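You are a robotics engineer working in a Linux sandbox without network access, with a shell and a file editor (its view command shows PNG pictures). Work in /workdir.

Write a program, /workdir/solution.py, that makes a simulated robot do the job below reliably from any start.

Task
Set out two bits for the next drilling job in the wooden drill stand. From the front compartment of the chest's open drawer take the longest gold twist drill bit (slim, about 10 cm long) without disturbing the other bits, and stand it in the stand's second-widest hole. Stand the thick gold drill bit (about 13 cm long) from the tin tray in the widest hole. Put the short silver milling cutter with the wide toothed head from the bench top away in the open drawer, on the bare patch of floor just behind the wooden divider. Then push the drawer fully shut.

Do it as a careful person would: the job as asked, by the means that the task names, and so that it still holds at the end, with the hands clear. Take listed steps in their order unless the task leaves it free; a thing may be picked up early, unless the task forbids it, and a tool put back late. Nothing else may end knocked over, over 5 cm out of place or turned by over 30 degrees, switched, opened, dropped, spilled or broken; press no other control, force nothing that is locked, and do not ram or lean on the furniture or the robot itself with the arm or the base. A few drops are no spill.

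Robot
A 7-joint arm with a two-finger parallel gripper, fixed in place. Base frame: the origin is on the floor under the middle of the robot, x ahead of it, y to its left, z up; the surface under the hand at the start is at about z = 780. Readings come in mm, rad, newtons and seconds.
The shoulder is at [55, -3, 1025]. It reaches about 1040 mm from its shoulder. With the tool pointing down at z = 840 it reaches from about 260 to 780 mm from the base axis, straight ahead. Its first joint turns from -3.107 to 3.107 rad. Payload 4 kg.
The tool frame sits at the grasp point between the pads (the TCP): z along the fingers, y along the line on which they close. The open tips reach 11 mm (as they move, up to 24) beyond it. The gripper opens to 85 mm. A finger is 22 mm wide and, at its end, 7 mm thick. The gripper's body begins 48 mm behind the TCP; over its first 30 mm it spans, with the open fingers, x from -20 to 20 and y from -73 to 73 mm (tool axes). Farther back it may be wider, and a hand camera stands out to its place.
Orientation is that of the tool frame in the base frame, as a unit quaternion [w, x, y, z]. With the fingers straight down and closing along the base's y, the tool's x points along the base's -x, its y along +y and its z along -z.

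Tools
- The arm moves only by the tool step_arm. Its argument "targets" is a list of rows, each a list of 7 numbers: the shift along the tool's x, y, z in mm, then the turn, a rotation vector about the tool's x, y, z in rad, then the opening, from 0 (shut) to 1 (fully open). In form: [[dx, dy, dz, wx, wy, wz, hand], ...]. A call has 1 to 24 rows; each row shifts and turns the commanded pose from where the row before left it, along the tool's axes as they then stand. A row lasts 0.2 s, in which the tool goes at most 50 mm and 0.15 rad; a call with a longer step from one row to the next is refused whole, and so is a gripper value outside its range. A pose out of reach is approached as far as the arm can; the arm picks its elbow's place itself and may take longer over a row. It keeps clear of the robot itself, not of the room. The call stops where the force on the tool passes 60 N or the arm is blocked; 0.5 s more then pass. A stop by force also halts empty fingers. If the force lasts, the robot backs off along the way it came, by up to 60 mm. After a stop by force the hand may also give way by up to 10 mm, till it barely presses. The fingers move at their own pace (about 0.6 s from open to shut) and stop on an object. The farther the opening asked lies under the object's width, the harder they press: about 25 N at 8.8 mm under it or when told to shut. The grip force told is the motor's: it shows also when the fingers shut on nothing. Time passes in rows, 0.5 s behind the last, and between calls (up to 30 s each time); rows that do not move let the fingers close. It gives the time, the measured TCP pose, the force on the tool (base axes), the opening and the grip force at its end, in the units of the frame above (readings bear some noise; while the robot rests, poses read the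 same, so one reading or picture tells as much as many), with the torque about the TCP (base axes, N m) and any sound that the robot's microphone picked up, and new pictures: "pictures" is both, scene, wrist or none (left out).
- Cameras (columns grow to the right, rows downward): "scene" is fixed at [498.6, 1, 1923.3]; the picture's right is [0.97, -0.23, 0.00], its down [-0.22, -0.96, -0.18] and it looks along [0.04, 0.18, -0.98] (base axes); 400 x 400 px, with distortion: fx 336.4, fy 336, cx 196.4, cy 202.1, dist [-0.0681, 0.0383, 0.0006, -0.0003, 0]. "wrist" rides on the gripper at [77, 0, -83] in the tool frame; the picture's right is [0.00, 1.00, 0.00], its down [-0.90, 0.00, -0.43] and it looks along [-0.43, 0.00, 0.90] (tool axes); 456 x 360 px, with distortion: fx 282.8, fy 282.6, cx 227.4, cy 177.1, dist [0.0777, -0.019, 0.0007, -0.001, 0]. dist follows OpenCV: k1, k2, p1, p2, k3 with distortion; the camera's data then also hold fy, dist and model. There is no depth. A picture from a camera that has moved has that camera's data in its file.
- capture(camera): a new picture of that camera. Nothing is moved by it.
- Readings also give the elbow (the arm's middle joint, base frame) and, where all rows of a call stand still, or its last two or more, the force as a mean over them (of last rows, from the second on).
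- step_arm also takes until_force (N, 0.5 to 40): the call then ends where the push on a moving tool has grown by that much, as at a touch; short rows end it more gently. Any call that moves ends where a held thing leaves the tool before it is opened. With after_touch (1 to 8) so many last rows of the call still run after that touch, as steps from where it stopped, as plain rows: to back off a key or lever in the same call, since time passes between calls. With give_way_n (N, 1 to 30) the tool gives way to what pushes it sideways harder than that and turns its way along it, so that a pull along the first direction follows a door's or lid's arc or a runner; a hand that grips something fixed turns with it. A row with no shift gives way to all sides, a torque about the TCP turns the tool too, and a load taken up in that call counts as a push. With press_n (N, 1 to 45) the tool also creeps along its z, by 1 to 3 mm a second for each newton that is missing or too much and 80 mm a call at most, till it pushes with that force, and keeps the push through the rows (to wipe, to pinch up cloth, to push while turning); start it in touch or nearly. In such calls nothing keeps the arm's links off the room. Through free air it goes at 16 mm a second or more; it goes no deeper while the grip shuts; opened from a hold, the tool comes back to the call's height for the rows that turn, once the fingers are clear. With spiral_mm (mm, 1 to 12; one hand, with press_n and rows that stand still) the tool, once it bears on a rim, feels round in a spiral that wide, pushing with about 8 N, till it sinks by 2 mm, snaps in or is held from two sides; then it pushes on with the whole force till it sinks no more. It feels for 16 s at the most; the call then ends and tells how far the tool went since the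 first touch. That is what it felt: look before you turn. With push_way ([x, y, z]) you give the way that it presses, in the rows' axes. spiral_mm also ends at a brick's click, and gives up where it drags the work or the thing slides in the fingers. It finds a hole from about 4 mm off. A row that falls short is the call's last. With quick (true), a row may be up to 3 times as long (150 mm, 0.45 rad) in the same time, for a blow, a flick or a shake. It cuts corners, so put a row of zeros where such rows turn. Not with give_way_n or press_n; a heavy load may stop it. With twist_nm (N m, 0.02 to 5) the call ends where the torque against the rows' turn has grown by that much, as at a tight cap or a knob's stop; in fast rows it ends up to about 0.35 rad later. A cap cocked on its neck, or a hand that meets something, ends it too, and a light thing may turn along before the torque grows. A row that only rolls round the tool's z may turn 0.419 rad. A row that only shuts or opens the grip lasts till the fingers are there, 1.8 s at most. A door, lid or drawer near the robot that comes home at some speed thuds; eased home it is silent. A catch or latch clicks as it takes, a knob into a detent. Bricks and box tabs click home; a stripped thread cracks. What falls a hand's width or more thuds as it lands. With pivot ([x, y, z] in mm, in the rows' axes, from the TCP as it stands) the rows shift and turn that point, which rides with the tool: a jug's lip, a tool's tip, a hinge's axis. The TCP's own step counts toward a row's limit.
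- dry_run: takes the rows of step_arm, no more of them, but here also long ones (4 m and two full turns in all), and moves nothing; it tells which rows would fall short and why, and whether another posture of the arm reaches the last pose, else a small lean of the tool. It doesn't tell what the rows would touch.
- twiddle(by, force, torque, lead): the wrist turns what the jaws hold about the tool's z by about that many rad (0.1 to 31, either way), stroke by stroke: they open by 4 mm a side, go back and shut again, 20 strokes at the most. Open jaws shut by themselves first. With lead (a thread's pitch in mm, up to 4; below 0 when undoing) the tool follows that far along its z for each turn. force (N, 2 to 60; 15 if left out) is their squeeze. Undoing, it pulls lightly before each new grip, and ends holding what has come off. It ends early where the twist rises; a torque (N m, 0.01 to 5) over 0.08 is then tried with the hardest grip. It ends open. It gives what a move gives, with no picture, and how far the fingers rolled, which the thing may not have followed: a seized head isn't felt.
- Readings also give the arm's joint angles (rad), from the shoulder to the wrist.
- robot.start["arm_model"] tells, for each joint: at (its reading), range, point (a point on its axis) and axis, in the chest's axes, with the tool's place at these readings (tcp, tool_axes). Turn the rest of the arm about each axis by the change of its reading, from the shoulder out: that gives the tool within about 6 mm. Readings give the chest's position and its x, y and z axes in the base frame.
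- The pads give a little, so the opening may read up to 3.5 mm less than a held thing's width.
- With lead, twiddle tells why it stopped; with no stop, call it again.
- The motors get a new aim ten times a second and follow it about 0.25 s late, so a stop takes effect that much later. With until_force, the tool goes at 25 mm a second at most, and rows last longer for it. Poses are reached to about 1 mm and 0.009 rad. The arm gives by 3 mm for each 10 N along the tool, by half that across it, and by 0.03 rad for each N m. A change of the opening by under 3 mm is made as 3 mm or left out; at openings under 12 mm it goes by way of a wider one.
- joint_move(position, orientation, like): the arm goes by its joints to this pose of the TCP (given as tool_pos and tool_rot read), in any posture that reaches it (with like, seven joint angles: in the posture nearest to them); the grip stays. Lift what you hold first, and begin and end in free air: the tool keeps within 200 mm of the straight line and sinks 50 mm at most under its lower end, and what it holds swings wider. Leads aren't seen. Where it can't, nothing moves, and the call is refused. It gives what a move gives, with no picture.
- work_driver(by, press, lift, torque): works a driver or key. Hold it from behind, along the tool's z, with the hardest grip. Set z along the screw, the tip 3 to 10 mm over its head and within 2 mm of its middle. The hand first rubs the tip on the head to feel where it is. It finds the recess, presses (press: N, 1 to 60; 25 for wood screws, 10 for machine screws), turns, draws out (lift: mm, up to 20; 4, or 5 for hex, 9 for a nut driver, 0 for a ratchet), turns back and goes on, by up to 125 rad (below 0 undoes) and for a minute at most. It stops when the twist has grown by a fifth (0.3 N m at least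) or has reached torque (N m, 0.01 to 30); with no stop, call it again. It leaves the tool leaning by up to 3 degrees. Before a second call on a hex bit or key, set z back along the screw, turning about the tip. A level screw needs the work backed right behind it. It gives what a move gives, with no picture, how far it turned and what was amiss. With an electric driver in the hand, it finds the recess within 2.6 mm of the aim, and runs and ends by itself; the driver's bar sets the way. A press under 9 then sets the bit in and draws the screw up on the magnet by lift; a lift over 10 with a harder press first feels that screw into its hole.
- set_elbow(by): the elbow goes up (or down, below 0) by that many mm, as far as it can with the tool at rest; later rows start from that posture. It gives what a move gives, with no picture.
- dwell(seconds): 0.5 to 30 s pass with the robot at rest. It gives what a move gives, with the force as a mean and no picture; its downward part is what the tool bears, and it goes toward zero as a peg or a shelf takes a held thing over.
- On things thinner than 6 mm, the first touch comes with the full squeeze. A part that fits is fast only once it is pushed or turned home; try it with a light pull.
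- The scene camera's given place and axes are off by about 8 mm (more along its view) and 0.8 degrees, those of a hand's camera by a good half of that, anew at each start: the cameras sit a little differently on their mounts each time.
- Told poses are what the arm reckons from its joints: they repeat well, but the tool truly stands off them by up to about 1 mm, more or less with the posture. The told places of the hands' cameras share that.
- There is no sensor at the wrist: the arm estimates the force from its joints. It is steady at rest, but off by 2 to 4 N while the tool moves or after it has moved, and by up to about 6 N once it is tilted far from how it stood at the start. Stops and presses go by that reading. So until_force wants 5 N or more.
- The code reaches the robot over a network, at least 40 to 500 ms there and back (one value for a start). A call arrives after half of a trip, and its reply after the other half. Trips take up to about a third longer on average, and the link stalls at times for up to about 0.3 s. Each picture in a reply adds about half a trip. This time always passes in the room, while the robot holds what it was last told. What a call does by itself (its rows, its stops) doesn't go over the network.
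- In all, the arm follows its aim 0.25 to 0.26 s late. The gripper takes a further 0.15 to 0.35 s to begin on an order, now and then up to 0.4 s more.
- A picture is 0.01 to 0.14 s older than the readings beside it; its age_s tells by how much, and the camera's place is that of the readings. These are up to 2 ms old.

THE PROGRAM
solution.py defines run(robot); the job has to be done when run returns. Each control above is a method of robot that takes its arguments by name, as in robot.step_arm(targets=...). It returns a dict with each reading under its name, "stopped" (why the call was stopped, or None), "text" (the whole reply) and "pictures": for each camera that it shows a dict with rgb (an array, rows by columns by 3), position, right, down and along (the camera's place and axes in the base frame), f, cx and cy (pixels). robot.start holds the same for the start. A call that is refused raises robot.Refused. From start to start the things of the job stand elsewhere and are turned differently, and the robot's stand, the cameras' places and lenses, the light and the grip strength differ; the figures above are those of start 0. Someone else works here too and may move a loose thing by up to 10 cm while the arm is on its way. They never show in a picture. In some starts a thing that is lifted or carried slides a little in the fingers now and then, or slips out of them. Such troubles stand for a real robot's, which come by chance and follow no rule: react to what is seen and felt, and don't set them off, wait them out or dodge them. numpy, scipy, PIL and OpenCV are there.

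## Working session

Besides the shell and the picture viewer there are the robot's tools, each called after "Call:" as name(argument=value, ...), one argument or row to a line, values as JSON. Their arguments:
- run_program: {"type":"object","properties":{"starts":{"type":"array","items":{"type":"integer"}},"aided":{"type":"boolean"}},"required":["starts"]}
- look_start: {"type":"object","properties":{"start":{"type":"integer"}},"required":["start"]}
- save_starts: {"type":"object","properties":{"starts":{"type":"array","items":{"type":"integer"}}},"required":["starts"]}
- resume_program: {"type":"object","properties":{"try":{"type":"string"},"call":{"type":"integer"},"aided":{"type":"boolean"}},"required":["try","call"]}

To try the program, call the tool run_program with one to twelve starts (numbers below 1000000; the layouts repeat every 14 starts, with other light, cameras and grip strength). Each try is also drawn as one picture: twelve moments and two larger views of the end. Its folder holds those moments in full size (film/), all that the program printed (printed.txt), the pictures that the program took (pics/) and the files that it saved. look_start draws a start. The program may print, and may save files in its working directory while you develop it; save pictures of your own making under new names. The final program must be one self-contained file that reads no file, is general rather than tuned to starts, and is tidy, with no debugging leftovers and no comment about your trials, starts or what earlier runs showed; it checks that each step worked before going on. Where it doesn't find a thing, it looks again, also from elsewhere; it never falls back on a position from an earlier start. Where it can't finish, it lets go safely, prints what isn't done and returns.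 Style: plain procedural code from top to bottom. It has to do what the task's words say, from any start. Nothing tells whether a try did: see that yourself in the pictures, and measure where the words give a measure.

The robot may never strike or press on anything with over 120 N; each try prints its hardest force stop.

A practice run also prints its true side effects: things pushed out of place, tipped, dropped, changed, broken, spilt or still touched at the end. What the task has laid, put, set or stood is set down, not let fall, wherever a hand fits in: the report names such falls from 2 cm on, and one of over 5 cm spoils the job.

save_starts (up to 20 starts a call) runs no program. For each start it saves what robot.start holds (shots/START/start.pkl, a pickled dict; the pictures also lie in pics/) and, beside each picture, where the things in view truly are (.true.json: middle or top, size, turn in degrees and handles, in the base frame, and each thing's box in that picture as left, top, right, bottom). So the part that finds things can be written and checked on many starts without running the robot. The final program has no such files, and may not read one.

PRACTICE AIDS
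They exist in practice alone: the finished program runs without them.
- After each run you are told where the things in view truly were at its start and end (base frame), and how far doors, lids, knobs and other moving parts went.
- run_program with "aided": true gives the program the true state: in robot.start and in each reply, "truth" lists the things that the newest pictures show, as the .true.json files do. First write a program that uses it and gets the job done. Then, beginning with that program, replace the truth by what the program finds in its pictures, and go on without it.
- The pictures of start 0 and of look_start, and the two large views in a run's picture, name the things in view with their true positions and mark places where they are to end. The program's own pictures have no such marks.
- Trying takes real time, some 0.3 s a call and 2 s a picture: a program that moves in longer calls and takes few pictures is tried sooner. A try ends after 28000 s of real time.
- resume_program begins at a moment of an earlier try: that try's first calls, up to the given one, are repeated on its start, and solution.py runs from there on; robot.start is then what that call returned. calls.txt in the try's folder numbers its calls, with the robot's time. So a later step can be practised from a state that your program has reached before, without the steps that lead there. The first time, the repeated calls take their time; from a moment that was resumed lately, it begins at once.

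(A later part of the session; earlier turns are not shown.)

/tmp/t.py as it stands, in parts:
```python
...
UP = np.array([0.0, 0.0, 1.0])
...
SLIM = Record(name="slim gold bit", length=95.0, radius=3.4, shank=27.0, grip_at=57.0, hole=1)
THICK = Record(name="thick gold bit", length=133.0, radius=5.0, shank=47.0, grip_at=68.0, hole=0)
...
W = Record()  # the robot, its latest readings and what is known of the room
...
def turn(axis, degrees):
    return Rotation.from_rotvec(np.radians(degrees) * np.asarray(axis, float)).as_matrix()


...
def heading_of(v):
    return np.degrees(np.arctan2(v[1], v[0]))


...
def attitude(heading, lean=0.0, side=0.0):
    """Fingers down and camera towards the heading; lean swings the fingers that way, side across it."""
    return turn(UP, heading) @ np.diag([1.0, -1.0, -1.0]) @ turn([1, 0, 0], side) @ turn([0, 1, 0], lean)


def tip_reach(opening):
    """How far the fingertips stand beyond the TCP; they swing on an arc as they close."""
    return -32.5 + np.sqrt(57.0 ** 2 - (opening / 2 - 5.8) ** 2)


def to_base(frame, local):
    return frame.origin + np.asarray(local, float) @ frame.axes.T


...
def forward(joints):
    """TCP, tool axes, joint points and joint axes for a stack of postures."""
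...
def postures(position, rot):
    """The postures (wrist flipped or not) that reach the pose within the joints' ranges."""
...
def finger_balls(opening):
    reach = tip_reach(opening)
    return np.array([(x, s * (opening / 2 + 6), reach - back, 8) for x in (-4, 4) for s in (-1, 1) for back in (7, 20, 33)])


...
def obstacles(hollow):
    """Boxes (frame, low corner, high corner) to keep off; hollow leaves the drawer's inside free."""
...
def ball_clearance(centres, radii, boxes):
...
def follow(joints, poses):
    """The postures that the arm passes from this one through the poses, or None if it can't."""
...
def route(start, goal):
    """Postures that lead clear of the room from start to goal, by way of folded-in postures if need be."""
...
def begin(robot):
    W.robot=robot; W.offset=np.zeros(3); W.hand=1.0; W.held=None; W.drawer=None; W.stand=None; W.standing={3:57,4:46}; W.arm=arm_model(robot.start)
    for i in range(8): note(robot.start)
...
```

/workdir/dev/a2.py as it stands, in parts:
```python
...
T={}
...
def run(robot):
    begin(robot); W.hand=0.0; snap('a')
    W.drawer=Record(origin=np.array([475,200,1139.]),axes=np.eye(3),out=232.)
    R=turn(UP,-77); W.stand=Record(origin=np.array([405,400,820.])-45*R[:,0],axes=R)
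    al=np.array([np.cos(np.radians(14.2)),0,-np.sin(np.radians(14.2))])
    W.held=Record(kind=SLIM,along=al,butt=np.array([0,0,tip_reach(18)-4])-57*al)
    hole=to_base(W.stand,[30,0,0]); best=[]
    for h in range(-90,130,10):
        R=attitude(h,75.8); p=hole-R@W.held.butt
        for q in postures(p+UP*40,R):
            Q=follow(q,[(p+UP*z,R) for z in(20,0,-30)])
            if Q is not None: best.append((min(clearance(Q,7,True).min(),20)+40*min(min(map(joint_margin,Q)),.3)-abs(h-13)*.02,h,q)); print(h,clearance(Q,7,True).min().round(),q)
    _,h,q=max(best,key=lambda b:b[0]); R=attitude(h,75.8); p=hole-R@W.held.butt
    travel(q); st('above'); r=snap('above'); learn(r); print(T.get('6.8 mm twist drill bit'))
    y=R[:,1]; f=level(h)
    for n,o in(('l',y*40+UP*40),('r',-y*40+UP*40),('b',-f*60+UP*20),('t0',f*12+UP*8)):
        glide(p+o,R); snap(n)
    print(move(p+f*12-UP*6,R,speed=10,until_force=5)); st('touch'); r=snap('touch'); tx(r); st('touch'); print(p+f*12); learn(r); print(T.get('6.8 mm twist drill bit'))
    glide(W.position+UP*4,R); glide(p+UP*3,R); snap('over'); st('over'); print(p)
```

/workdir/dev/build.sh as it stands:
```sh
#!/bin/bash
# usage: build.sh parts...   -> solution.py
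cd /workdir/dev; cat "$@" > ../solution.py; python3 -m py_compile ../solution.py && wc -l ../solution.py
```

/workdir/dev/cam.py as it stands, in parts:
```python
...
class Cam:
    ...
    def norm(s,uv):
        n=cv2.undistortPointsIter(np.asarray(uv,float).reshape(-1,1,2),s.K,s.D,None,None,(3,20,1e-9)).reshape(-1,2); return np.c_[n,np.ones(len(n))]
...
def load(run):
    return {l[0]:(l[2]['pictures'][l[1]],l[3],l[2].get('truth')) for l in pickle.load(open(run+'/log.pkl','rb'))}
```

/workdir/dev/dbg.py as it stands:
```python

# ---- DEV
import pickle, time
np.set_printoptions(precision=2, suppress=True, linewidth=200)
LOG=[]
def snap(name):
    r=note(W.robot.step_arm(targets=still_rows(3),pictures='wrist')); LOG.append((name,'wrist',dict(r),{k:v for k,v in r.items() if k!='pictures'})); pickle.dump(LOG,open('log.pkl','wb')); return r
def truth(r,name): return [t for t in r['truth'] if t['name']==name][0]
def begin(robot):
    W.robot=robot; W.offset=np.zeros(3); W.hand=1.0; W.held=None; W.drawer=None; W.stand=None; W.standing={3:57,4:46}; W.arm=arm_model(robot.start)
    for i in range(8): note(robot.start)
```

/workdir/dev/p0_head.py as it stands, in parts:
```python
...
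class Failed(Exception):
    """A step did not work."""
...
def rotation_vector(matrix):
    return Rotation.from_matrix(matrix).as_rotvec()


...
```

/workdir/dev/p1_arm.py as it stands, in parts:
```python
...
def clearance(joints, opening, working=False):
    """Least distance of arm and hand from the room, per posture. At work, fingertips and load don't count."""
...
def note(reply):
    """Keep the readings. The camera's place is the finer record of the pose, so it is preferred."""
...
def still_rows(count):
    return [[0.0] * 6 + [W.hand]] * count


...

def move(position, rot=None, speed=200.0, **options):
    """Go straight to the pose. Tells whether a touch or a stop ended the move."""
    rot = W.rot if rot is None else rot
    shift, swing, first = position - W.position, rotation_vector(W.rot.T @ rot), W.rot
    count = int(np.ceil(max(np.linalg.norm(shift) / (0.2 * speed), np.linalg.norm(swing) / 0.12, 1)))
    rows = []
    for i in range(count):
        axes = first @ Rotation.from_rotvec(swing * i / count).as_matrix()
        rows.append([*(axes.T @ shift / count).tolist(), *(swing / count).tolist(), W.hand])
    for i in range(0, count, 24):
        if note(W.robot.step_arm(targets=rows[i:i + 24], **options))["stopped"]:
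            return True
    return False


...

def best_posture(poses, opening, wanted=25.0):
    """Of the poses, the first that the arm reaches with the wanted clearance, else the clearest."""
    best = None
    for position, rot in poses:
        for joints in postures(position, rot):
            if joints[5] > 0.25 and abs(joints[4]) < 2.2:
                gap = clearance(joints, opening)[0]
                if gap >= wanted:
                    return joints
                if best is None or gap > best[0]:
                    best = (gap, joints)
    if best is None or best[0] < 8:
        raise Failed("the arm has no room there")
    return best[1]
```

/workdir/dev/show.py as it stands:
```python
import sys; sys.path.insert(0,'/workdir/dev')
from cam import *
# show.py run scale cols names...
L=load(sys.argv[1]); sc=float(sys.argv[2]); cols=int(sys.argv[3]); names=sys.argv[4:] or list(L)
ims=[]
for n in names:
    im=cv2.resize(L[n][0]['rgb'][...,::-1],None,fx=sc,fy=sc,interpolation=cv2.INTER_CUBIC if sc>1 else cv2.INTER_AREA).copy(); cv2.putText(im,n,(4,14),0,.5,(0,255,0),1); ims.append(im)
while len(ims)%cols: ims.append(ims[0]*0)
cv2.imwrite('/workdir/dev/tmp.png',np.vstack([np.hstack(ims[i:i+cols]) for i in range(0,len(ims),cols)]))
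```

Call:
resume_program(
  try="006_start0",
  call=32,
  aided=true,
)

```text
start 0: the program crashed; ended at 63 s after 5 calls; force stops 0; side effects: gold drill is still touched; picture: runs/007_start0/film.png
truly, at the start (base frame, mm): 6.8 mm twist drill bit middle [556.0, 261.0, 1015.0], turned -42.0 degrees; 8 mm hole of the drill stand top [402.0, 415.0, 790.0], turned -77.0 degrees; used 10 mm twist drill bit middle [584.0, -112.0, 789.0], turned -84.0 degrees; 10 mm hole of the drill stand top [408.0, 385.0, 790.0], turned -77.0 degrees; T-slot mill middle [337.0, 145.0, 788.0], turned -55.0 degrees; drill drawer back compartment top [672.0, 172.0, 1005.0], turned -90.0 degrees; drill drawer middle [639.0, 200.0, 1051.0], slid to 232.0 (shut 0.0, open 285.0); thread tap middle [556.0, 96.0, 1010.0], turned -4.0 degrees; spotting drill middle [548.0, 126.0, 1009.0], turned 4.0 degrees; end mill middle [562.0, 115.0, 1007.0], turned 8.0 degrees; spotting drill middle [567.0, 137.0, 1009.0], turned -1.0 degrees; stub drill bit middle [560.0, 162.0, 1013.0], turned 7.0 degrees; thread tap middle [593.0, 105.0, 1007.0], turned 9.0 degrees; transfer punch middle [571.0, 151.0, 1006.0], turned -171.0 degrees; thread tap middle [592.0, 115.0, 1007.0], turned 9.0 degrees; centre drill middle [599.0, 100.0, 1007.0], turned 5.0 degrees
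truly, at the end (base frame, mm): 6.8 mm twist drill bit middle [-23.0, 578.0, 1109.0], turned 14.0 degrees; 8 mm hole of the drill stand top [402.0, 415.0, 790.0], turned -77.0 degrees; used 10 mm twist drill bit middle [584.0, -112.0, 789.0], turned -84.0 degrees; 10 mm hole of the drill stand top [408.0, 385.0, 790.0], turned -77.0 degrees; T-slot mill middle [337.0, 145.0, 788.0], turned -55.0 degrees; drill drawer back compartment top [672.0, 172.0, 1005.0], turned -90.0 degrees; drill drawer middle [639.0, 200.0, 1051.0], slid to 232.0 (shut 0.0, open 285.0)
truly, parts that move: drill drawer slides from 0 (shut) to 285 (open) mm: 232 at the start, 232 to 232 on the way, 232 at the end
-40 -3.0 [ 1.41  1.15  0.    1.1   1.02  1.81 -2.39]
-40 -3.0 [ 1.41  1.15  0.    1.1  -2.12 -1.81  0.75]
-30 5.0 [ 1.46  1.06  0.    1.34  1.1   1.65 -2.47]
-30 5.0 [ 1.46  1.06  0.    1.34 -2.04 -1.65  0.67]
-20 13.0 [ 1.49  0.98  0.    1.56  1.21  1.51 -2.57]
-20 13.0 [ 1.49  0.98  0.    1.56 -1.93 -1.51  0.57]
-10 21.0 [ 1.51  0.92  0.    1.77  1.36  1.4  -2.69]
-10 21.0 [ 1.51  0.92  0.    1.77 -1.78 -1.4   0.46]
0 21.0 [ 1.52  0.87  0.    1.97  1.55  1.32 -2.82]
0 21.0 [ 1.52  0.87  0.    1.97 -1.6  -1.32  0.32]
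10 21.0 [ 1.49  0.83  0.    2.15 -1.36 -1.29  0.16]
20 21.0 [ 1.43  0.82  0.    2.32 -1.09 -1.32  0.  ]
30 21.0 [ 1.32  0.83  0.    2.46 -0.77 -1.43 -0.11]
80 20.0 [ 0.33  0.82  0.    2.34  1.06 -1.33  0.01]
90 4.0 [ 0.27  0.83  0.    2.17  1.34 -1.29 -0.14]
100 -29.0 [ 0.24  0.86  0.    1.99 -1.56  1.31  2.84]
100 -29.0 [ 0.24  0.86  0.    1.99  1.58 -1.31 -0.3 ]
110 -62.0 [ 0.25  0.91  0.    1.79 -1.37  1.39  2.7 ]
110 -62.0 [ 0.25  0.91  0.    1.79  1.77 -1.39 -0.44]
120 -61.0 [ 0.27  0.97  0.    1.59 -1.22  1.5   2.58]
120 -61.0 [ 0.27  0.97  0.    1.59  1.92 -1.5  -0.56]
Traceback (most recent call last):
  File "solution.py", line 309, in travel
    reply = W.robot.joint_move(position=(tcp[0] - W.offset).tolist(), orientation=[w, x, y, z], like=joints.tolist())
Refused: it found no way there; nothing moved

During handling of the above exception, another exception occurred:

Traceback (most recent call last):
  File "solution.py", line 362, in run
    travel(q); st('above'); r=snap('above'); learn(r); print(T.get('6.8 mm twist drill bit'))
    ~~~~~~^^^
  File "solution.py", line 311, in travel
    raise Failed(f"the arm refused a move: {reason}")
<run_path>.Failed: the arm refused a move: it found no way there; nothing moved
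```

```bash
cd /workdir; cat runs/007_start0/calls.txt | tail -7; cat > dev/t0.py <<'E'
class R: Refused=Exception
r=R(); r.start=pickle.load(open(f'shots/0/start.pkl','rb')); begin(r)
W.opening=6.8
W.drawer=Record(origin=np.array([475,200,1139.]),axes=np.eye(3),out=232.)
R=turn(UP,-77); W.stand=Record(origin=np.array([405,400,820.])-45*R[:,0],axes=R)
al=np.array([np.cos(np.radians(14.2)),0,-np.sin(np.radians(14.2))])
W.held=Record(kind=SLIM,along=al,butt=np.array([0,0,tip_reach(18)-4])-57*al)
here=np.array([ 0.53,0.6,0.04,0.53,0.15,1.96,-1.17])
for goal in(np.array([1.49,0.83,0.,2.15,-1.36,-1.29,0.16]),np.array([1.51,0.92,0.,1.77,1.36,1.4,-2.69])):
  h=here
  for stop in route(h,goal):
    tcp = forward(np.linspace(h, stop, 9))[0]
    bow = np.linalg.norm(tcp - np.linspace(tcp[0], tcp[-1], 9), axis=1).max()
    legs = 1 + int(np.sqrt(bow / 45))
    for j in np.linspace(h, stop, legs + 1)[1:]: print(j,forward(j)[0])
    h=stop; print()
E
cat dev/p0_head.py dev/p1_arm.py dev/dbg.py dev/t0.py > /tmp/t.py; python3 /tmp/t.py
```

```text
30 48.8 s step_arm
31 50.5 s step_arm
32 51.7 s step_arm
33 52.8 s step_arm
34 56.4 s joint_move
35 59.4 s joint_move
36 62.5 s joint_move
[ 1.01  0.17  0.02  1.21 -0.6   1.58 -0.51] [[ 144.56  453.41 1244.19]]
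[ 1.49 -0.25  0.    1.9  -1.36  1.2   0.16] [[-196.71  338.03 1338.75]]

[ 1.49  0.11  0.    1.98 -1.36  0.37  0.16] [[  -5.15  564.   1122.01]]
[ 1.49  0.47  0.    2.07 -1.36 -0.46  0.16] [[237.35 538.09 929.77]]
[ 1.49  0.83  0.    2.15 -1.36 -1.29  0.16] [[384.01 411.44 923.99]]

[ 1.02  0.1   0.    1.2   0.    1.4  -1.93] [[ 308.62  407.09 1247.67]]

[ 1.27  0.51  0.    1.48  0.68  1.4  -2.31] [[ 374.8   364.02 1024.63]]
[ 1.51  0.92  0.    1.77  1.36  1.4  -2.69] [[383.21 418.09 921.58]]
```

```bash
cd /workdir; cat > dev/a3.py <<'E'

def st(tag): print(tag,'p',W.position,'F',W.force,'open',W.opening,'q',W.joints)
def jm(q,like=True):
    q=np.array(q,float); tcp,tool,_,_=forward(q); x,y,z,w=Rotation.from_matrix(tool[0]).as_quat().tolist()
    try:
        r=note(W.robot.joint_move(position=(tcp[0]-W.offset).tolist(),orientation=[w,x,y,z],**({'like':q.tolist()} if like else {}))); print('OK',q,'->',W.joints,W.position-tcp[0],'t',r['time'],r['stopped'],r['text'].split('\n')[0][:150]); return True
    except W.robot.Refused as e: print('REF',q,tcp[0],e)
def run(robot):
    begin(robot); W.hand=0.0; st('now'); q0=W.joints.copy()
    for q in ([1.49,0.47,0.,2.07,-1.36,-0.46,0.16],[1.49,0.11,0.,1.98,-1.36,-0.46,0.16],[1.49,0.47,0.,2.07,-1.36,0.37,0.16],[1.49,0.83,0.,2.15,-1.36,-1.29,0.16],[1.51,0.92,0.,1.77,1.36,1.4,-2.69],[ 0.53,0.6,0.04,0.53,0.15,1.96,-1.17]):
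        if jm(q): jm(q0)
E
dev/build.sh p0_head.py p1_arm.py dbg.py a3.py
```

```text
353 ../solution.py
```

Call:
resume_program(
  try="007_start0",
  call=36,
  aided=true,
)

```text
start 0: the program ran to its end; ended at 69 s after 8 calls; force stops 0; side effects: gold drill is still touched; picture: runs/008_start0/film.png
truly, at the start (base frame, mm): 6.8 mm twist drill bit middle [556.0, 261.0, 1015.0], turned -42.0 degrees; 8 mm hole of the drill stand top [402.0, 415.0, 790.0], turned -77.0 degrees; used 10 mm twist drill bit middle [584.0, -112.0, 789.0], turned -84.0 degrees; 10 mm hole of the drill stand top [408.0, 385.0, 790.0], turned -77.0 degrees; T-slot mill middle [337.0, 145.0, 788.0], turned -55.0 degrees; drill drawer back compartment top [672.0, 172.0, 1005.0], turned -90.0 degrees; drill drawer middle [639.0, 200.0, 1051.0], slid to 232.0 (shut 0.0, open 285.0); thread tap middle [556.0, 96.0, 1010.0], turned -4.0 degrees; spotting drill middle [548.0, 126.0, 1009.0], turned 4.0 degrees; end mill middle [562.0, 115.0, 1007.0], turned 8.0 degrees; spotting drill middle [567.0, 137.0, 1009.0], turned -1.0 degrees; stub drill bit middle [560.0, 162.0, 1013.0], turned 7.0 degrees; thread tap middle [593.0, 105.0, 1007.0], turned 9.0 degrees; transfer punch middle [571.0, 151.0, 1006.0], turned -171.0 degrees; thread tap middle [592.0, 115.0, 1007.0], turned 9.0 degrees; centre drill middle [599.0, 100.0, 1007.0], turned 5.0 degrees
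truly, at the end (base frame, mm): 6.8 mm twist drill bit middle [404.0, 415.0, 912.0], turned -2.0 degrees; 8 mm hole of the drill stand top [402.0, 415.0, 790.0], turned -77.0 degrees; used 10 mm twist drill bit middle [584.0, -112.0, 789.0], turned -84.0 degrees; 10 mm hole of the drill stand top [408.0, 385.0, 790.0], turned -77.0 degrees; T-slot mill middle [337.0, 145.0, 788.0], turned -55.0 degrees; drill drawer back compartment top [672.0, 172.0, 1005.0], turned -90.0 degrees; drill drawer middle [639.0, 200.0, 1051.0], slid to 232.0 (shut 0.0, open 285.0); drill stand middle [395.0, 444.0, 800.0], turned -77.0 degrees; 4 mm twist drill bit middle [382.0, 502.0, 827.0], turned 102.0 degrees; 4.5 mm twist drill bit middle [568.0, 316.0, 1007.0], turned 1.0 degrees; 3.5 mm twist drill bit middle [566.0, 311.0, 1007.0], turned 1.0 degrees; 5 mm twist drill bit middle [567.0, 307.0, 1007.0], turned 1.0 degrees; 3.5 mm twist drill bit middle [566.0, 295.0, 1007.0], turned 4.0 degrees; 5.5 mm twist drill bit middle [569.0, 300.0, 1008.0], turned 4.0 degrees; 4 mm twist drill bit middle [572.0, 290.0, 1007.0], turned 7.0 degrees; 5.5 mm twist drill bit middle [568.0, 284.0, 1008.0], turned 9.0 degrees
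truly, parts that move: drill drawer slides from 0 (shut) to 285 (open) mm: 232 at the start, 232 to 232 on the way, 232 at the end
now p [  -8.3  563.4 1121.3] F [ 1.9 -0.2 -1.7] open 6.8 q [ 1.37  0.12 -0.14  1.99 -1.37  0.35  0.17]
REF [ 1.49  0.47  0.    2.07 -1.36 -0.46  0.16] [237.12 536.58 928.57] it found no way there; nothing moved
OK [ 1.49  0.11  0.    1.98 -1.36 -0.46  0.16] -> [ 1.4   0.11 -0.1   1.97 -1.37 -0.47  0.18] [ 0.47 -0.05  0.11] t 65.7 None time: 65.7
REF [ 1.37  0.12 -0.14  1.99 -1.37  0.35  0.17] [  -8.82  563.23 1121.18] it found no way there; nothing moved
REF [ 1.49  0.47  0.    2.07 -1.36  0.37  0.16] [ -8.84 519.73 889.77] it found no way there; nothing moved
OK [ 1.49  0.83  0.    2.15 -1.36 -1.29  0.16] -> [ 1.5   0.83  0.01  2.15 -1.36 -1.28  0.16] [ 0.37 -0.02  0.21] t 68.9 None time: 68.9
REF [ 1.37  0.12 -0.14  1.99 -1.37  0.35  0.17] [  -8.82  563.23 1121.18] it found no way there; nothing moved
REF [ 1.51  0.92  0.    1.77  1.36  1.4  -2.69] [383.12 418.17 921.58] it found no way there; nothing moved
REF [ 0.53  0.6   0.04  0.53  0.15  1.96 -1.17] [ 549.7   222.83 1200.77] it found no way there; nothing moved
```

```bash
cd /workdir; python3 - <<'E'
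s=open('dev/p1_arm.py').read()
a=s.index('def move(position'); b=s.index('def best_posture')
new='''def move_through(poses, speed=200.0, **options):
    """Go straight from pose to pose. Tells whether a touch or a stop ended the move."""
    rows, here, axes = [], W.position, W.rot
    for position, rot in poses:
        shift, swing = position - here, rotation_vector(axes.T @ rot)
        count = int(np.ceil(max(np.linalg.norm(shift) / (0.2 * speed), np.linalg.norm(swing) / 0.13, 1)))
        for i in range(count):
            between = axes @ Rotation.from_rotvec(swing * i / count).as_matrix()
            rows.append([*(between.T @ shift / count).tolist(), *(swing / count).tolist(), W.hand])
        here, axes = position, rot
    for i in range(0, len(rows), 24):
        if note(W.robot.step_arm(targets=rows[i:i + 24], **options))["stopped"]:
            return True
    return False


def move(position, rot=None, speed=200.0, **options):
    return move_through([(position, W.rot if rot is None else rot)], speed, **options)


def glide(position, rot=None, speed=200.0):
    """A straight move through free air, which has to arrive."""
    if move(position, rot, speed) or np.linalg.norm(W.position - position) > 6:
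        raise Failed("the arm did not reach its pose")


def jump(joints):
    """Go to a posture by the joints. Tells whether the arm found a way."""
    tcp, tool, _, _ = forward(joints)
    x, y, z, w = Rotation.from_matrix(tool[0]).as_quat().tolist()
    try:
        reply = W.robot.joint_move(position=(tcp[0] - W.offset).tolist(), orientation=[w, x, y, z], like=joints.tolist())
    except W.robot.Refused:
        return False
    return not note(reply)["stopped"]


def travel(goal):
    """Go through free air to a posture: the tool follows the way that an even turn of the joints gives it."""
    here, poses = W.joints, []
    for stop in route(here, goal):
        tcp, tool, _, _ = forward(np.linspace(here, stop, 30))
        length = np.linalg.norm(np.diff(tcp, axis=0), axis=1).max() / 38
        angle = Rotation.from_matrix(tool[:-1].transpose(0, 2, 1) @ tool[1:]).magnitude().max() / 0.125
        tcp, tool, _, _ = forward(np.linspace(here, stop, int(29 * max(length, angle)) + 2)[1:])
        poses += zip(tcp, tool)
        here = stop
    if move_through(poses) or np.linalg.norm(W.position - poses[-1][0]) > 6:
        raise Failed("the arm was stopped on its way")


'''
open('dev/p1_arm.py','w').write(s[:a]+new+s[b:])
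s=open('dev/a2.py').read()
s=s.replace("if Q is not None: best","if Q is not None and q[5]>0: best").replace("; print(h,clearance(Q,7,True).min().round(),q)","").replace("travel(q); st","print(h,q); travel(q); st")
open('dev/a2.py','w').write(s)
E
dev/build.sh p0_head.py p1_arm.py dbg.py a2.py
```

```text
378 ../solution.py
```

Call:
resume_program(
  try="006_start0",
  call=32,
  aided=true,
)

```text
start 0: the program ran to its end; ended at 77 s after 17 calls; force stops 0; side effects: gold drill is still touched; picture: runs/009_start0/film.png
truly, at the start (base frame, mm): 6.8 mm twist drill bit middle [556.0, 261.0, 1015.0], turned -42.0 degrees; 8 mm hole of the drill stand top [402.0, 415.0, 790.0], turned -77.0 degrees; used 10 mm twist drill bit middle [584.0, -112.0, 789.0], turned -84.0 degrees; 10 mm hole of the drill stand top [408.0, 385.0, 790.0], turned -77.0 degrees; T-slot mill middle [337.0, 145.0, 788.0], turned -55.0 degrees; drill drawer back compartment top [672.0, 172.0, 1005.0], turned -90.0 degrees; drill drawer middle [639.0, 200.0, 1051.0], slid to 232.0 (shut 0.0, open 285.0); thread tap middle [556.0, 96.0, 1010.0], turned -4.0 degrees; spotting drill middle [548.0, 126.0, 1009.0], turned 4.0 degrees; end mill middle [562.0, 115.0, 1007.0], turned 8.0 degrees; spotting drill middle [567.0, 137.0, 1009.0], turned -1.0 degrees; stub drill bit middle [560.0, 162.0, 1013.0], turned 7.0 degrees; thread tap middle [593.0, 105.0, 1007.0], turned 9.0 degrees; transfer punch middle [571.0, 151.0, 1006.0], turned -171.0 degrees; thread tap middle [592.0, 115.0, 1007.0], turned 9.0 degrees; centre drill middle [599.0, 100.0, 1007.0], turned 5.0 degrees
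truly, at the end (base frame, mm): 6.8 mm twist drill bit middle [401.0, 415.0, 872.0], turned -23.0 degrees; 8 mm hole of the drill stand top [402.0, 415.0, 790.0], turned -77.0 degrees; used 10 mm twist drill bit middle [584.0, -112.0, 789.0], turned -84.0 degrees; 10 mm hole of the drill stand top [408.0, 385.0, 790.0], turned -77.0 degrees; T-slot mill middle [337.0, 145.0, 788.0], turned -55.0 degrees; drill drawer back compartment top [672.0, 172.0, 1005.0], turned -90.0 degrees; drill drawer middle [639.0, 200.0, 1051.0], slid to 232.0 (shut 0.0, open 285.0); 5 mm twist drill bit middle [388.0, 473.0, 833.0], turned -133.0 degrees; drill stand middle [395.0, 444.0, 800.0], turned -77.0 degrees; 4 mm twist drill bit middle [382.0, 502.0, 827.0], turned -67.0 degrees; 4.5 mm twist drill bit middle [568.0, 316.0, 1007.0], turned 1.0 degrees; 3.5 mm twist drill bit middle [566.0, 311.0, 1007.0], turned 1.0 degrees; 5 mm twist drill bit middle [567.0, 307.0, 1007.0], turned 1.0 degrees; 3.5 mm twist drill bit middle [566.0, 295.0, 1007.0], turned 4.0 degrees; 5.5 mm twist drill bit middle [569.0, 300.0, 1008.0], turned 4.0 degrees; 4 mm twist drill bit middle [572.0, 290.0, 1007.0], turned 7.0 degrees
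truly, parts that move: drill drawer slides from 0 (shut) to 285 (open) mm: 232 at the start, 232 to 232 on the way, 232 at the end; caliper slider slides from 0 (shut) to 140 (open) mm: 0 at the start, 0 to 0 on the way, 0 at the end
-10 [ 1.51  0.92  0.    1.77  1.36  1.4  -2.69]
above p [382.25 416.83 921.67] F [ 2.9 -1.6  1.2] open 6.8 q [ 1.57  0.92  0.09  1.78  1.32  1.33 -2.67]
{'name': '6.8 mm twist drill bit', 'centre': [401.0, 414.0, 909.0], 'size': [95.0, 7.0, 7.0], 'yaw': -7.0, 'tilt': 88, 'foot_top_z': [862.0, 956.0]}
True
touch p [393.66 415.74 879.42] F [ 1.9 -1.6  0.7] open 6.8 q [ 1.56  1.01  0.11  1.76  1.34  1.29 -2.75]
    None | ['time: 74.2', 'mean force: [1.89, -1.59, 0.37]', 'wrist_torque: [0.04, 0.07, 0.15]']
touch p [393.59 415.55 879.44] F [ 1.9 -1.6  0.3] open 6.8 q [ 1.56  1.01  0.11  1.76  1.34  1.29 -2.75]
[393.96 415.97 882.01]
{'name': '6.8 mm twist drill bit', 'centre': [412.0, 412.0, 867.0], 'size': [95.0, 7.0, 7.0], 'yaw': -10.0, 'tilt': 88, 'foot_top_z': [820.0, 915.0]}
over p [382.15 417.81 884.67] F [ 4.2 -3.1 -0.1] open 6.8 q [ 1.58  1.    0.1   1.77  1.33  1.31 -2.75]
[382.14 418.05 882.01]
```

```bash
cd /workdir; python3 dev/show.py runs/009_start0 1 3 above l r b touch over
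```

```text
(no output)
```

View /workdir/dev/tmp.png

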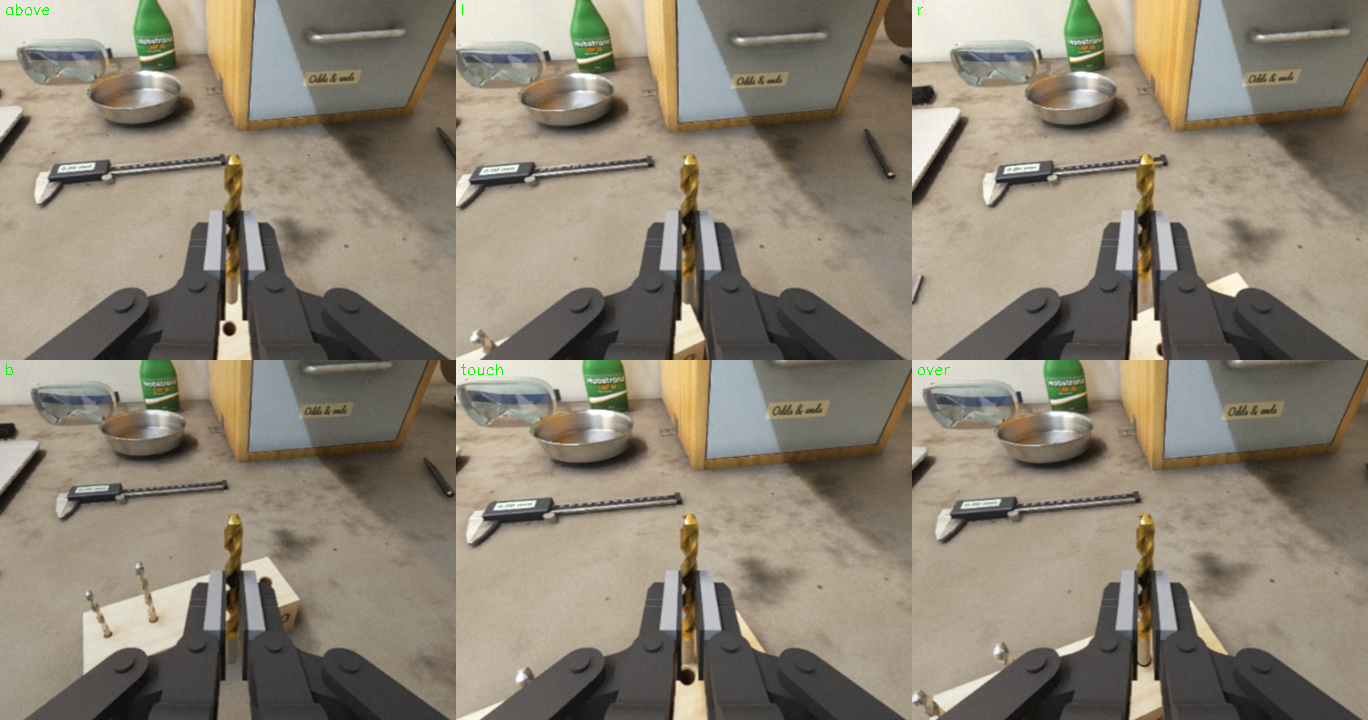

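```bash
cd /workdir; cat > dev/zoom.py <<'E'
import sys; sys.path.insert(0,'/workdir/dev')
from cam import *
# zoom.py run x0 x1 y0 y1 scale names...
L=load(sys.argv[1]); x0,x1,y0,y1,sc=map(int,sys.argv[2:7]); ims=[]
for n in sys.argv[7:]:
    im=cv2.resize(L[n][0]['rgb'][y0:y1,x0:x1,::-1],None,fx=sc,fy=sc,interpolation=cv2.INTER_CUBIC).copy(); cv2.putText(im,n,(4,14),0,.5,(0,255,0),1); ims.append(im)
cv2.imwrite('/workdir/dev/tmp.png',np.hstack(ims))
E
python3 dev/zoom.py runs/009_start0 208 256 265 350 5 above l r b touch over
```

```text
(no output)
```

View /workdir/dev/tmp.png

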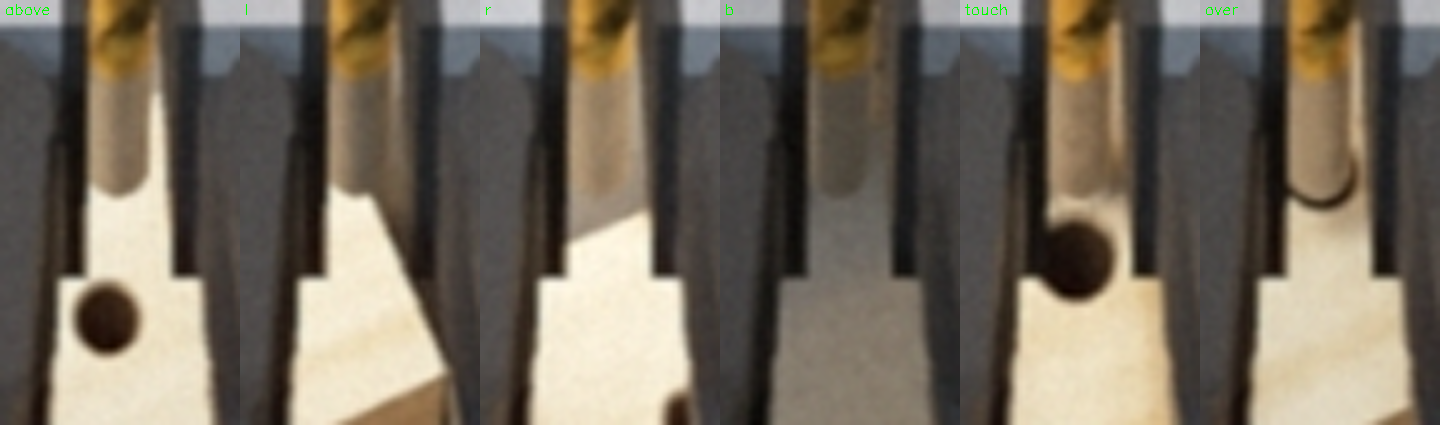

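```bash
cd /workdir
tail -2 runs/009_start0/calls.txt
cat > dev/a3.py <<'E'

def st(tag): print(tag,'p',W.position,'F',W.force,'open',W.opening)
def tx(r): print('   ',r['stopped'],'|',[l for l in r['text'].split('\n') if not l.startswith(('tool_','joint','elbow','chest','ft_','opening','gripper_f'))])
def tr(r): print('   ',[(t['name'][:8],t['centre'],t['yaw'],t['tilt'],t['foot_top_z']) for t in r['truth'] if t['name'] in('6.8 mm twist drill bit','drill stand')])
def run(robot):
    begin(robot); W.hand=0.0; snap('a'); p=W.position.copy(); R=W.rot.copy(); st('start')
    for off in ([0,0],[2,0],[0,-2.5],[-3,0]):
        glide(p+np.r_[off,0],R)
        if off==[0,0]:
            print(move(p-UP*42,R,speed=15,until_force=8)); st('in')
        else:
            r=note(robot.step_arm(targets=still_rows(3),press_n=10,spiral_mm=5,push_way=(R.T@-UP).tolist())); tx(r); st('spiral')
        r=snap('in%s'%off); tr(r); st('rest')
        move(np.r_[W.position[:2],p[2]],R,speed=30); r=snap('out%s'%off); tr(r); st('out')
E
dev/build.sh p0_head.py p1_arm.py dbg.py a3.py
```

```text
48 75.7 s step_arm
49 76.9 s step_arm
367 ../solution.py
```

Call:
resume_program(
  try="009_start0",
  call=49,
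  aided=true,
)

```text
start 0: the program ran to its end; ended at 152 s after 21 calls; force stops 0; side effects: gold drill is still touched; picture: runs/010_start0/film.png
truly, at the start (base frame, mm): 6.8 mm twist drill bit middle [556.0, 261.0, 1015.0], turned -42.0 degrees; 8 mm hole of the drill stand top [402.0, 415.0, 790.0], turned -77.0 degrees; used 10 mm twist drill bit middle [584.0, -112.0, 789.0], turned -84.0 degrees; 10 mm hole of the drill stand top [408.0, 385.0, 790.0], turned -77.0 degrees; T-slot mill middle [337.0, 145.0, 788.0], turned -55.0 degrees; drill drawer back compartment top [672.0, 172.0, 1005.0], turned -90.0 degrees; drill drawer middle [639.0, 200.0, 1051.0], slid to 232.0 (shut 0.0, open 285.0); thread tap middle [556.0, 96.0, 1010.0], turned -4.0 degrees; spotting drill middle [548.0, 126.0, 1009.0], turned 4.0 degrees; end mill middle [562.0, 115.0, 1007.0], turned 8.0 degrees; spotting drill middle [567.0, 137.0, 1009.0], turned -1.0 degrees; stub drill bit middle [560.0, 162.0, 1013.0], turned 7.0 degrees; thread tap middle [593.0, 105.0, 1007.0], turned 9.0 degrees; transfer punch middle [571.0, 151.0, 1006.0], turned -171.0 degrees; thread tap middle [592.0, 115.0, 1007.0], turned 9.0 degrees; centre drill middle [599.0, 100.0, 1007.0], turned 5.0 degrees
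truly, at the end (base frame, mm): 6.8 mm twist drill bit middle [392.0, 411.0, 881.0], turned -11.0 degrees; 8 mm hole of the drill stand top [386.0, 405.0, 790.0], turned -81.0 degrees; used 10 mm twist drill bit middle [584.0, -112.0, 789.0], turned -84.0 degrees; 10 mm hole of the drill stand top [390.0, 375.0, 790.0], turned -81.0 degrees; T-slot mill middle [337.0, 145.0, 788.0], turned -55.0 degrees; drill drawer back compartment top [672.0, 172.0, 1005.0], turned -90.0 degrees; drill drawer middle [639.0, 200.0, 1051.0], slid to 232.0 (shut 0.0, open 285.0); 5 mm twist drill bit middle [376.0, 464.0, 833.0], turned -138.0 degrees; drill stand middle [381.0, 434.0, 800.0], turned -81.0 degrees; 4 mm twist drill bit middle [371.0, 494.0, 827.0], turned 166.0 degrees; 4.5 mm twist drill bit middle [568.0, 316.0, 1007.0], turned 1.0 degrees; 3.5 mm twist drill bit middle [566.0, 311.0, 1007.0], turned 1.0 degrees; 5 mm twist drill bit middle [567.0, 307.0, 1007.0], turned 1.0 degrees; 3.5 mm twist drill bit middle [566.0, 295.0, 1007.0], turned 4.0 degrees; 5.5 mm twist drill bit middle [569.0, 300.0, 1008.0], turned 4.0 degrees; 4 mm twist drill bit middle [572.0, 290.0, 1007.0], turned 7.0 degrees
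truly, parts that move: drill drawer slides from 0 (shut) to 285 (open) mm: 232 at the start, 232 to 232 on the way, 232 at the end; caliper slider slides from 0 (shut) to 140 (open) mm: 0 at the start, 0 to 0 on the way, 0 at the end
start p [382.03 417.61 884.36] F [ 4.1 -3.2 -0.1] open 6.8
True
in p [382.69 417.89 849.37] F [ 1.8 -1.4  1.9] open 6.8
    [('6.8 mm t', [401.0, 415.0, 837.0], -26.0, 89, [790.0, 885.0]), ('drill st', [395.0, 444.0, 800.0], -77.0, 0, [780.0, 820.0])]
rest p [382.85 418.   849.34] F [ 1.9 -1.5  1.6] open 6.8
    [('6.8 mm t', [401.0, 415.0, 872.0], -28.0, 89, [825.0, 919.0]), ('drill st', [394.0, 445.0, 800.0], -78.0, 0, [780.0, 820.0])]
out p [382.55 418.28 883.87] F [ 2.9 -1.7 -1.4] open 6.8
    None | ['time: 106.4', 'mean force: [1.75, -1.27, 7.4]', 'wrist_torque: [0.05, -0.16, 0.07]', 'the tool went since the first touch: [5.3, -1.3, -2.7]']
spiral p [389.14 415.94 846.3 ] F [2.9 3.4 7.5] open 6.8
    [('6.8 mm t', [408.0, 413.0, 837.0], -49.0, 87, [790.0, 885.0]), ('drill st', [399.0, 444.0, 800.0], -75.0, 0, [780.0, 820.0])]
rest p [389.4  415.93 846.67] F [2.8 3.3 7.6] open 6.8
    [('6.8 mm t', [407.0, 410.0, 869.0], -5.0, 87, [822.0, 917.0]), ('drill st', [398.0, 440.0, 800.0], -76.0, 0, [780.0, 820.0])]
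out p [388.49 413.45 879.07] F [ 2.3 -2.4 -1. ] open 6.8
    None | ['time: 129.0', 'mean force: [2.54, -1.94, 6.4]', 'wrist_torque: [0.1, 0.01, 0.07]', 'the tool went since the first touch: [4.8, 2.0, -4.0]']
spiral p [387.84 417.33 872.5 ] F [1.5 2.6 6.3] open 6.8
    [('6.8 mm t', [407.0, 414.0, 867.0], -23.0, 82, [819.0, 914.0]), ('drill st', [396.0, 431.0, 800.0], -76.0, 0, [780.0, 820.0])]
rest p [388.02 417.39 872.51] F [1.6 2.4 6.1] open 6.8
    [('6.8 mm t', [407.0, 411.0, 874.0], -9.0, 81, [827.0, 921.0]), ('drill st', [396.0, 431.0, 800.0], -76.0, 0, [780.0, 820.0])]
out p [388.43 414.68 880.08] F [ 2.2 -1.2 -0.9] open 6.8
    stopped in row 3: it sank and bears again, or is held from two sides; the commanded pose is now the measured one | ['time: 148.7', 'mean force: [2.48, -1.96, 7.82]', 'wrist_torque: [-0.13, 0.12, 0.0]', 'the tool went since the first touch: [-3.9, -2.8, -8.3]', 'stopped in row 3: it sank and bears again, or is held from two sides; the commanded pose is now the measured one']
spiral p [375.98 413.98 864.26] F [ 2.6 -0.8  0.8] open 6.8
    [('6.8 mm t', [392.0, 411.0, 861.0], -11.0, 59, [818.0, 903.0]), ('drill st', [381.0, 434.0, 800.0], -81.0, 0, [780.0, 820.0])]
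rest p [375.96 414.1  864.24] F [ 2.6 -0.9  0.5] open 6.8
    [('6.8 mm t', [392.0, 411.0, 881.0], -11.0, 59, [838.0, 923.0]), ('drill st', [381.0, 434.0, 800.0], -81.0, 0, [780.0, 820.0])]
out p [375.88 413.92 883.87] F [ 2.2  0.4 -0.5] open 6.8
```

```bash
cd /workdir
cat > dev/lay.py <<'E'
import json
class RR: Refused=Exception
def layout(s):
    r=RR(); r.start=pickle.load(open(f'/workdir/shots/{s}/start.pkl','rb')); begin(r)
    tr=json.load(open(f'/workdir/shots/{s}/pics/000_scene.true.json')); tr=tr if isinstance(tr,list) else tr.get('things',tr)
    T={t['name']:t for t in tr}
    W.drawer=Record(origin=np.array(T['drill drawer']['centre'])+[-164,0,88.],axes=np.eye(3),out=232.)
    a,b=np.array(T['10 mm hole of the drill stand']['top']),np.array(T['8 mm hole of the drill stand']['top'])
    R=turn(UP,T['10 mm hole of the drill stand']['yaw']); W.stand=Record(origin=(a+b)/2-45*R[:,0]+30*UP,axes=R)
    return T
E
cat > dev/t0.py <<'E'
for s in range(14):
    T=layout(s); print(s,'drawer',W.drawer.origin[:2],'stand',W.stand.origin[:2],'yaw %.0f'%heading_of(W.stand.axes[:,0]),'cutter',T['T-slot mill']['centre'],T['T-slot mill']['yaw'])
    for kind in(SLIM,THICK):
        al=np.array([np.cos(np.radians(14.2)),0,-np.sin(np.radians(14.2))]); butt=np.array([0,0,20.4])-kind.grip_at*al
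        hole=to_base(W.stand,[60-30*kind.hole,0,0]); out=[]; op=2*kind.radius+9
        for h in range(-90,150,10):
            R=attitude(h,75.8); p=hole-R@butt
            for q in postures(p+UP*40,R):
                if q[5]<0: continue
                Q=follow(q,[(p+UP*z,R) for z in(20,0,-30)])
                if Q is None: continue
                tcp,tool,_,_=forward(Q); fb=finger_balls(op); c=tcp[:,None]+np.einsum("nij,kj->nki",tool,fb[:,:3])
                g=min(clearance(Q,op,True).min(),ball_clearance(c,fb[:,3],obstacles(True)).min())
                if g>-3: out.append('%d:%.0f/%.2f'%(h,g,min(map(joint_margin,Q))))
        print('    ',*out); W.standing[kind.hole]=kind.length-30
E
cat dev/p0_head.py dev/p1_arm.py dev/dbg.py dev/lay.py dev/t0.py > /tmp/t.py; python3 /tmp/t.py
```

```text
0 drawer [475. 200.] stand [394.88 443.85] yaw -77 cutter [337.0, 145.0, 788.0] -55.0
     -30:0/0.41 -20:9/0.38 -10:16/0.25 0:16/0.09
     -10:-2/0.18
1 drawer [475. 250.] stand [361.92 501.06] yaw 53 cutter [371.0, 196.0, 788.0] 75.0
     -30:16/0.20 -20:16/0.39 -10:14/0.55 0:6/0.41
     -30:1/0.16 -20:-1/0.38
2 drawer [475. 200.] stand [373.2  458.04] yaw 128 cutter [412.0, 131.0, 788.0] 137.0
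     -30:16/0.26 -20:16/0.42 -10:16/0.42 0:16/0.28 10:16/0.12
     -30:15/0.19 -20:13/0.36 -10:10/0.50 0:7/0.37 10:5/0.21 20:3/0.05
3 drawer [475. 250.] stand [380. 500.] yaw -90 cutter [395.0, 179.0, 788.0] 60.0
     -40:3/0.12 -30:12/0.30 -20:16/0.46 -10:16/0.40 0:16/0.25 10:16/0.08
     -20:-2/0.45 -10:1/0.33 0:2/0.18
4 drawer [475. 200.] stand [380.66 459.52] yaw 173 cutter [417.0, 162.0, 788.0] -113.0
     -40:16/0.11 -30:16/0.29 -20:16/0.44 -10:16/0.37 0:16/0.23 10:16/0.07
     -30:15/0.24 -20:18/0.40 -10:20/0.39 0:19/0.26 10:17/0.11Traceback (most recent call last):
  File "/tmp/t.py", line 365, in <module>
    T=layout(s); print(s,'drawer',W.drawer.origin[:2],'stand',W.stand.origin[:2],'yaw %.0f'%heading_of(W.stand.axes[:,0]),'cutter',T['T-slot mill']['centre'],T['T-slot mill']['yaw'])
  File "/tmp/t.py", line 361, in layout
    a,b=np.array(T['10 mm hole of the drill stand']['top']),np.array(T['8 mm hole of the drill stand']['top'])
                                                                     ~^^^^^^^^^^^^^^^^^^^^^^^^^^^^^^^^
KeyError: '8 mm hole of the drill stand'
```

```bash
cd /workdir; cat > dev/lay.py <<'E'
import json,glob
class RR: Refused=Exception
def layout(s):
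    r=RR(); r.start=pickle.load(open(f'/workdir/shots/{s}/start.pkl','rb')); begin(r); T={}
    for f in glob.glob(f'/workdir/runs/004_start{s}/log.pkl'):
        for l in pickle.load(open(f,'rb'))[:3]: T.update({t['name']:t for t in l[2]['truth']})
    for c in('wrist','scene'):
        tr=json.load(open(f'/workdir/shots/{s}/pics/000_{c}.true.json')); tr=tr if isinstance(tr,list) else tr.get('things',tr)
        T.update({t['name']:t for t in tr})
    W.drawer=Record(origin=np.array(T['drill drawer']['centre'])+[-164,0,88.],axes=np.eye(3),out=232.)
    for n,d in(('10 mm hole of the drill stand',60),('8 mm hole of the drill stand',30)):
        if n in T: R=turn(UP,T[n]['yaw']); W.stand=Record(origin=np.array(T[n]['top'])-d*R[:,0]+30*UP,axes=R)
    return T
E
sed -i "s/T\['T-slot mill'\]\['centre'\],T\['T-slot mill'\]\['yaw'\]/[T.get('T-slot mill',{}).get(k) for k in('centre','yaw')]/; s/for s in range(14):/for s in range(5,14):/; s/T=layout(s); print/T=layout(s)\n    if W.stand is None: print(s,'none'); continue\n    print/" dev/t0.py
cat dev/p0_head.py dev/p1_arm.py dev/dbg.py dev/lay.py dev/t0.py > /tmp/t.py; python3 /tmp/t.py
```

```text
5 drawer [475. 250.] stand [396.23 508.25] yaw 167 cutter [[355.0, 193.0, 788.0], -115.0]
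     -30:16/0.21 -20:16/0.39 -10:16/0.52 0:16/0.38 10:16/0.22 20:16/0.05
     -30:17/0.16 -20:19/0.34 -10:20/0.50 0:18/0.41 10:15/0.26 20:12/0.09
6 drawer [475. 150.] stand [389.45 412.28] yaw 169 cutter [[409.0, 100.0, 788.0], 100.0]
     -40:16/0.21 -30:16/0.37 -20:16/0.37 -10:16/0.25 0:16/0.10
     -40:13/0.17 -30:16/0.32 -20:19/0.39 -10:21/0.28 0:18/0.14
7 drawer [475. 150.] stand [368. 380.] yaw -90 cutter [[309.0, 73.0, 788.0], 85.0]
     -40:3/0.34 -30:12/0.31 -20:16/0.19 -10:16/0.05
     -20:-2/0.13
8 drawer [525. 150.] stand [443.98 399.  ] yaw -150 cutter [[422.0, 94.0, 788.0], 25.0]
     -50:16/0.15 -40:16/0.32 -30:16/0.43 -20:16/0.31 -10:16/0.16 100:-1/0.10
     -50:2/0.16 -40:3/0.32 -30:5/0.38 -20:8/0.27 -10:10/0.13
9 drawer [475. 250.] stand [389.23 499.31] yaw 73 cutter [[393.0, 190.0, 788.0], -23.0]
     -30:16/0.21 -20:16/0.41 -10:16/0.57 0:16/0.42 10:14/0.26 20:6/0.09
     -30:2/0.15 -20:2/0.37 -10:1/0.55 0:-1/0.52
10 drawer [475. 100.] stand [380. 350.] yaw -90 cutter [[348.0, 51.0, 788.0], -97.0]
     -40:3/0.33 -30:12/0.24 -20:16/0.12 80:14/0.08
     -20:-2/0.05
11 drawer [525. 150.] stand [430. 400.] yaw -90 cutter [[480.0, 85.0, 788.0], -121.0]
     -40:3/0.35 -30:12/0.40 -20:16/0.28 -10:16/0.13
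     -20:-2/0.21 -10:1/0.06
12 drawer [525. 150.] stand [445.79 415.46] yaw 80 cutter [[478.0, 109.0, 788.0], 158.0]
     -40:16/0.23 -30:16/0.40 -20:16/0.49 -10:16/0.35 0:16/0.19
     -40:5/0.16 -30:3/0.36 -20:2/0.53 -10:1/0.46 0:1/0.30 10:-2/0.13
13 drawer [525. 250.] stand [420.38 488.27] yaw 63 cutter [[412.0, 208.0, 788.0], -23.0]
     -30:16/0.28 -20:16/0.46 -10:16/0.55 0:14/0.39 10:6/0.22
     -30:2/0.23 -20:1/0.44 -10:-1/0.61
```

```bash
cd /workdir; cat > dev/a3.py <<'E'

def st(tag): print(tag,'p',W.position,'F',W.force,'open',W.opening,'q',W.joints)
def tr(r): print('   ',[(t['name'][:8],t['centre'],t['yaw'],t['tilt'],t['foot_top_z']) for t in r['truth'] if t['name'] in('6.8 mm twist drill bit','drill stand')])
def run(robot):
    begin(robot); W.hand=0.0; snap('a'); q0=W.joints.copy()
    W.drawer=Record(origin=np.array([475,200,1139.]),axes=np.eye(3),out=232.)
    R=turn(UP,-77); W.stand=Record(origin=np.array([405,400,820.])-45*R[:,0],axes=R)
    al=np.array([np.cos(np.radians(14.2)),0,-np.sin(np.radians(14.2))])
    W.held=Record(kind=SLIM,along=al,butt=np.array([0,0,tip_reach(18)-4])-57*al)
    goal=np.array([1.43,0.72,0.,2.3,-1.09,-1.32,0.])
    for az,a,b in((1.2,0.0,1.9),(1.4,0.15,2.0)):
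        A=np.array([az,a,0,b,0,.5,0]); B=A*[1,1,1,1,1,-1,1]
        for q in(A,B,goal,B,A,q0):
            try: travel(q)
            except Failed as e: print(e)
            print(q,'->',W.joints,W.position-forward(q)[0][0])
    tr(snap('e'))
E
dev/build.sh p0_head.py p1_arm.py dbg.py a3.py
```

```text
370 ../solution.py
```

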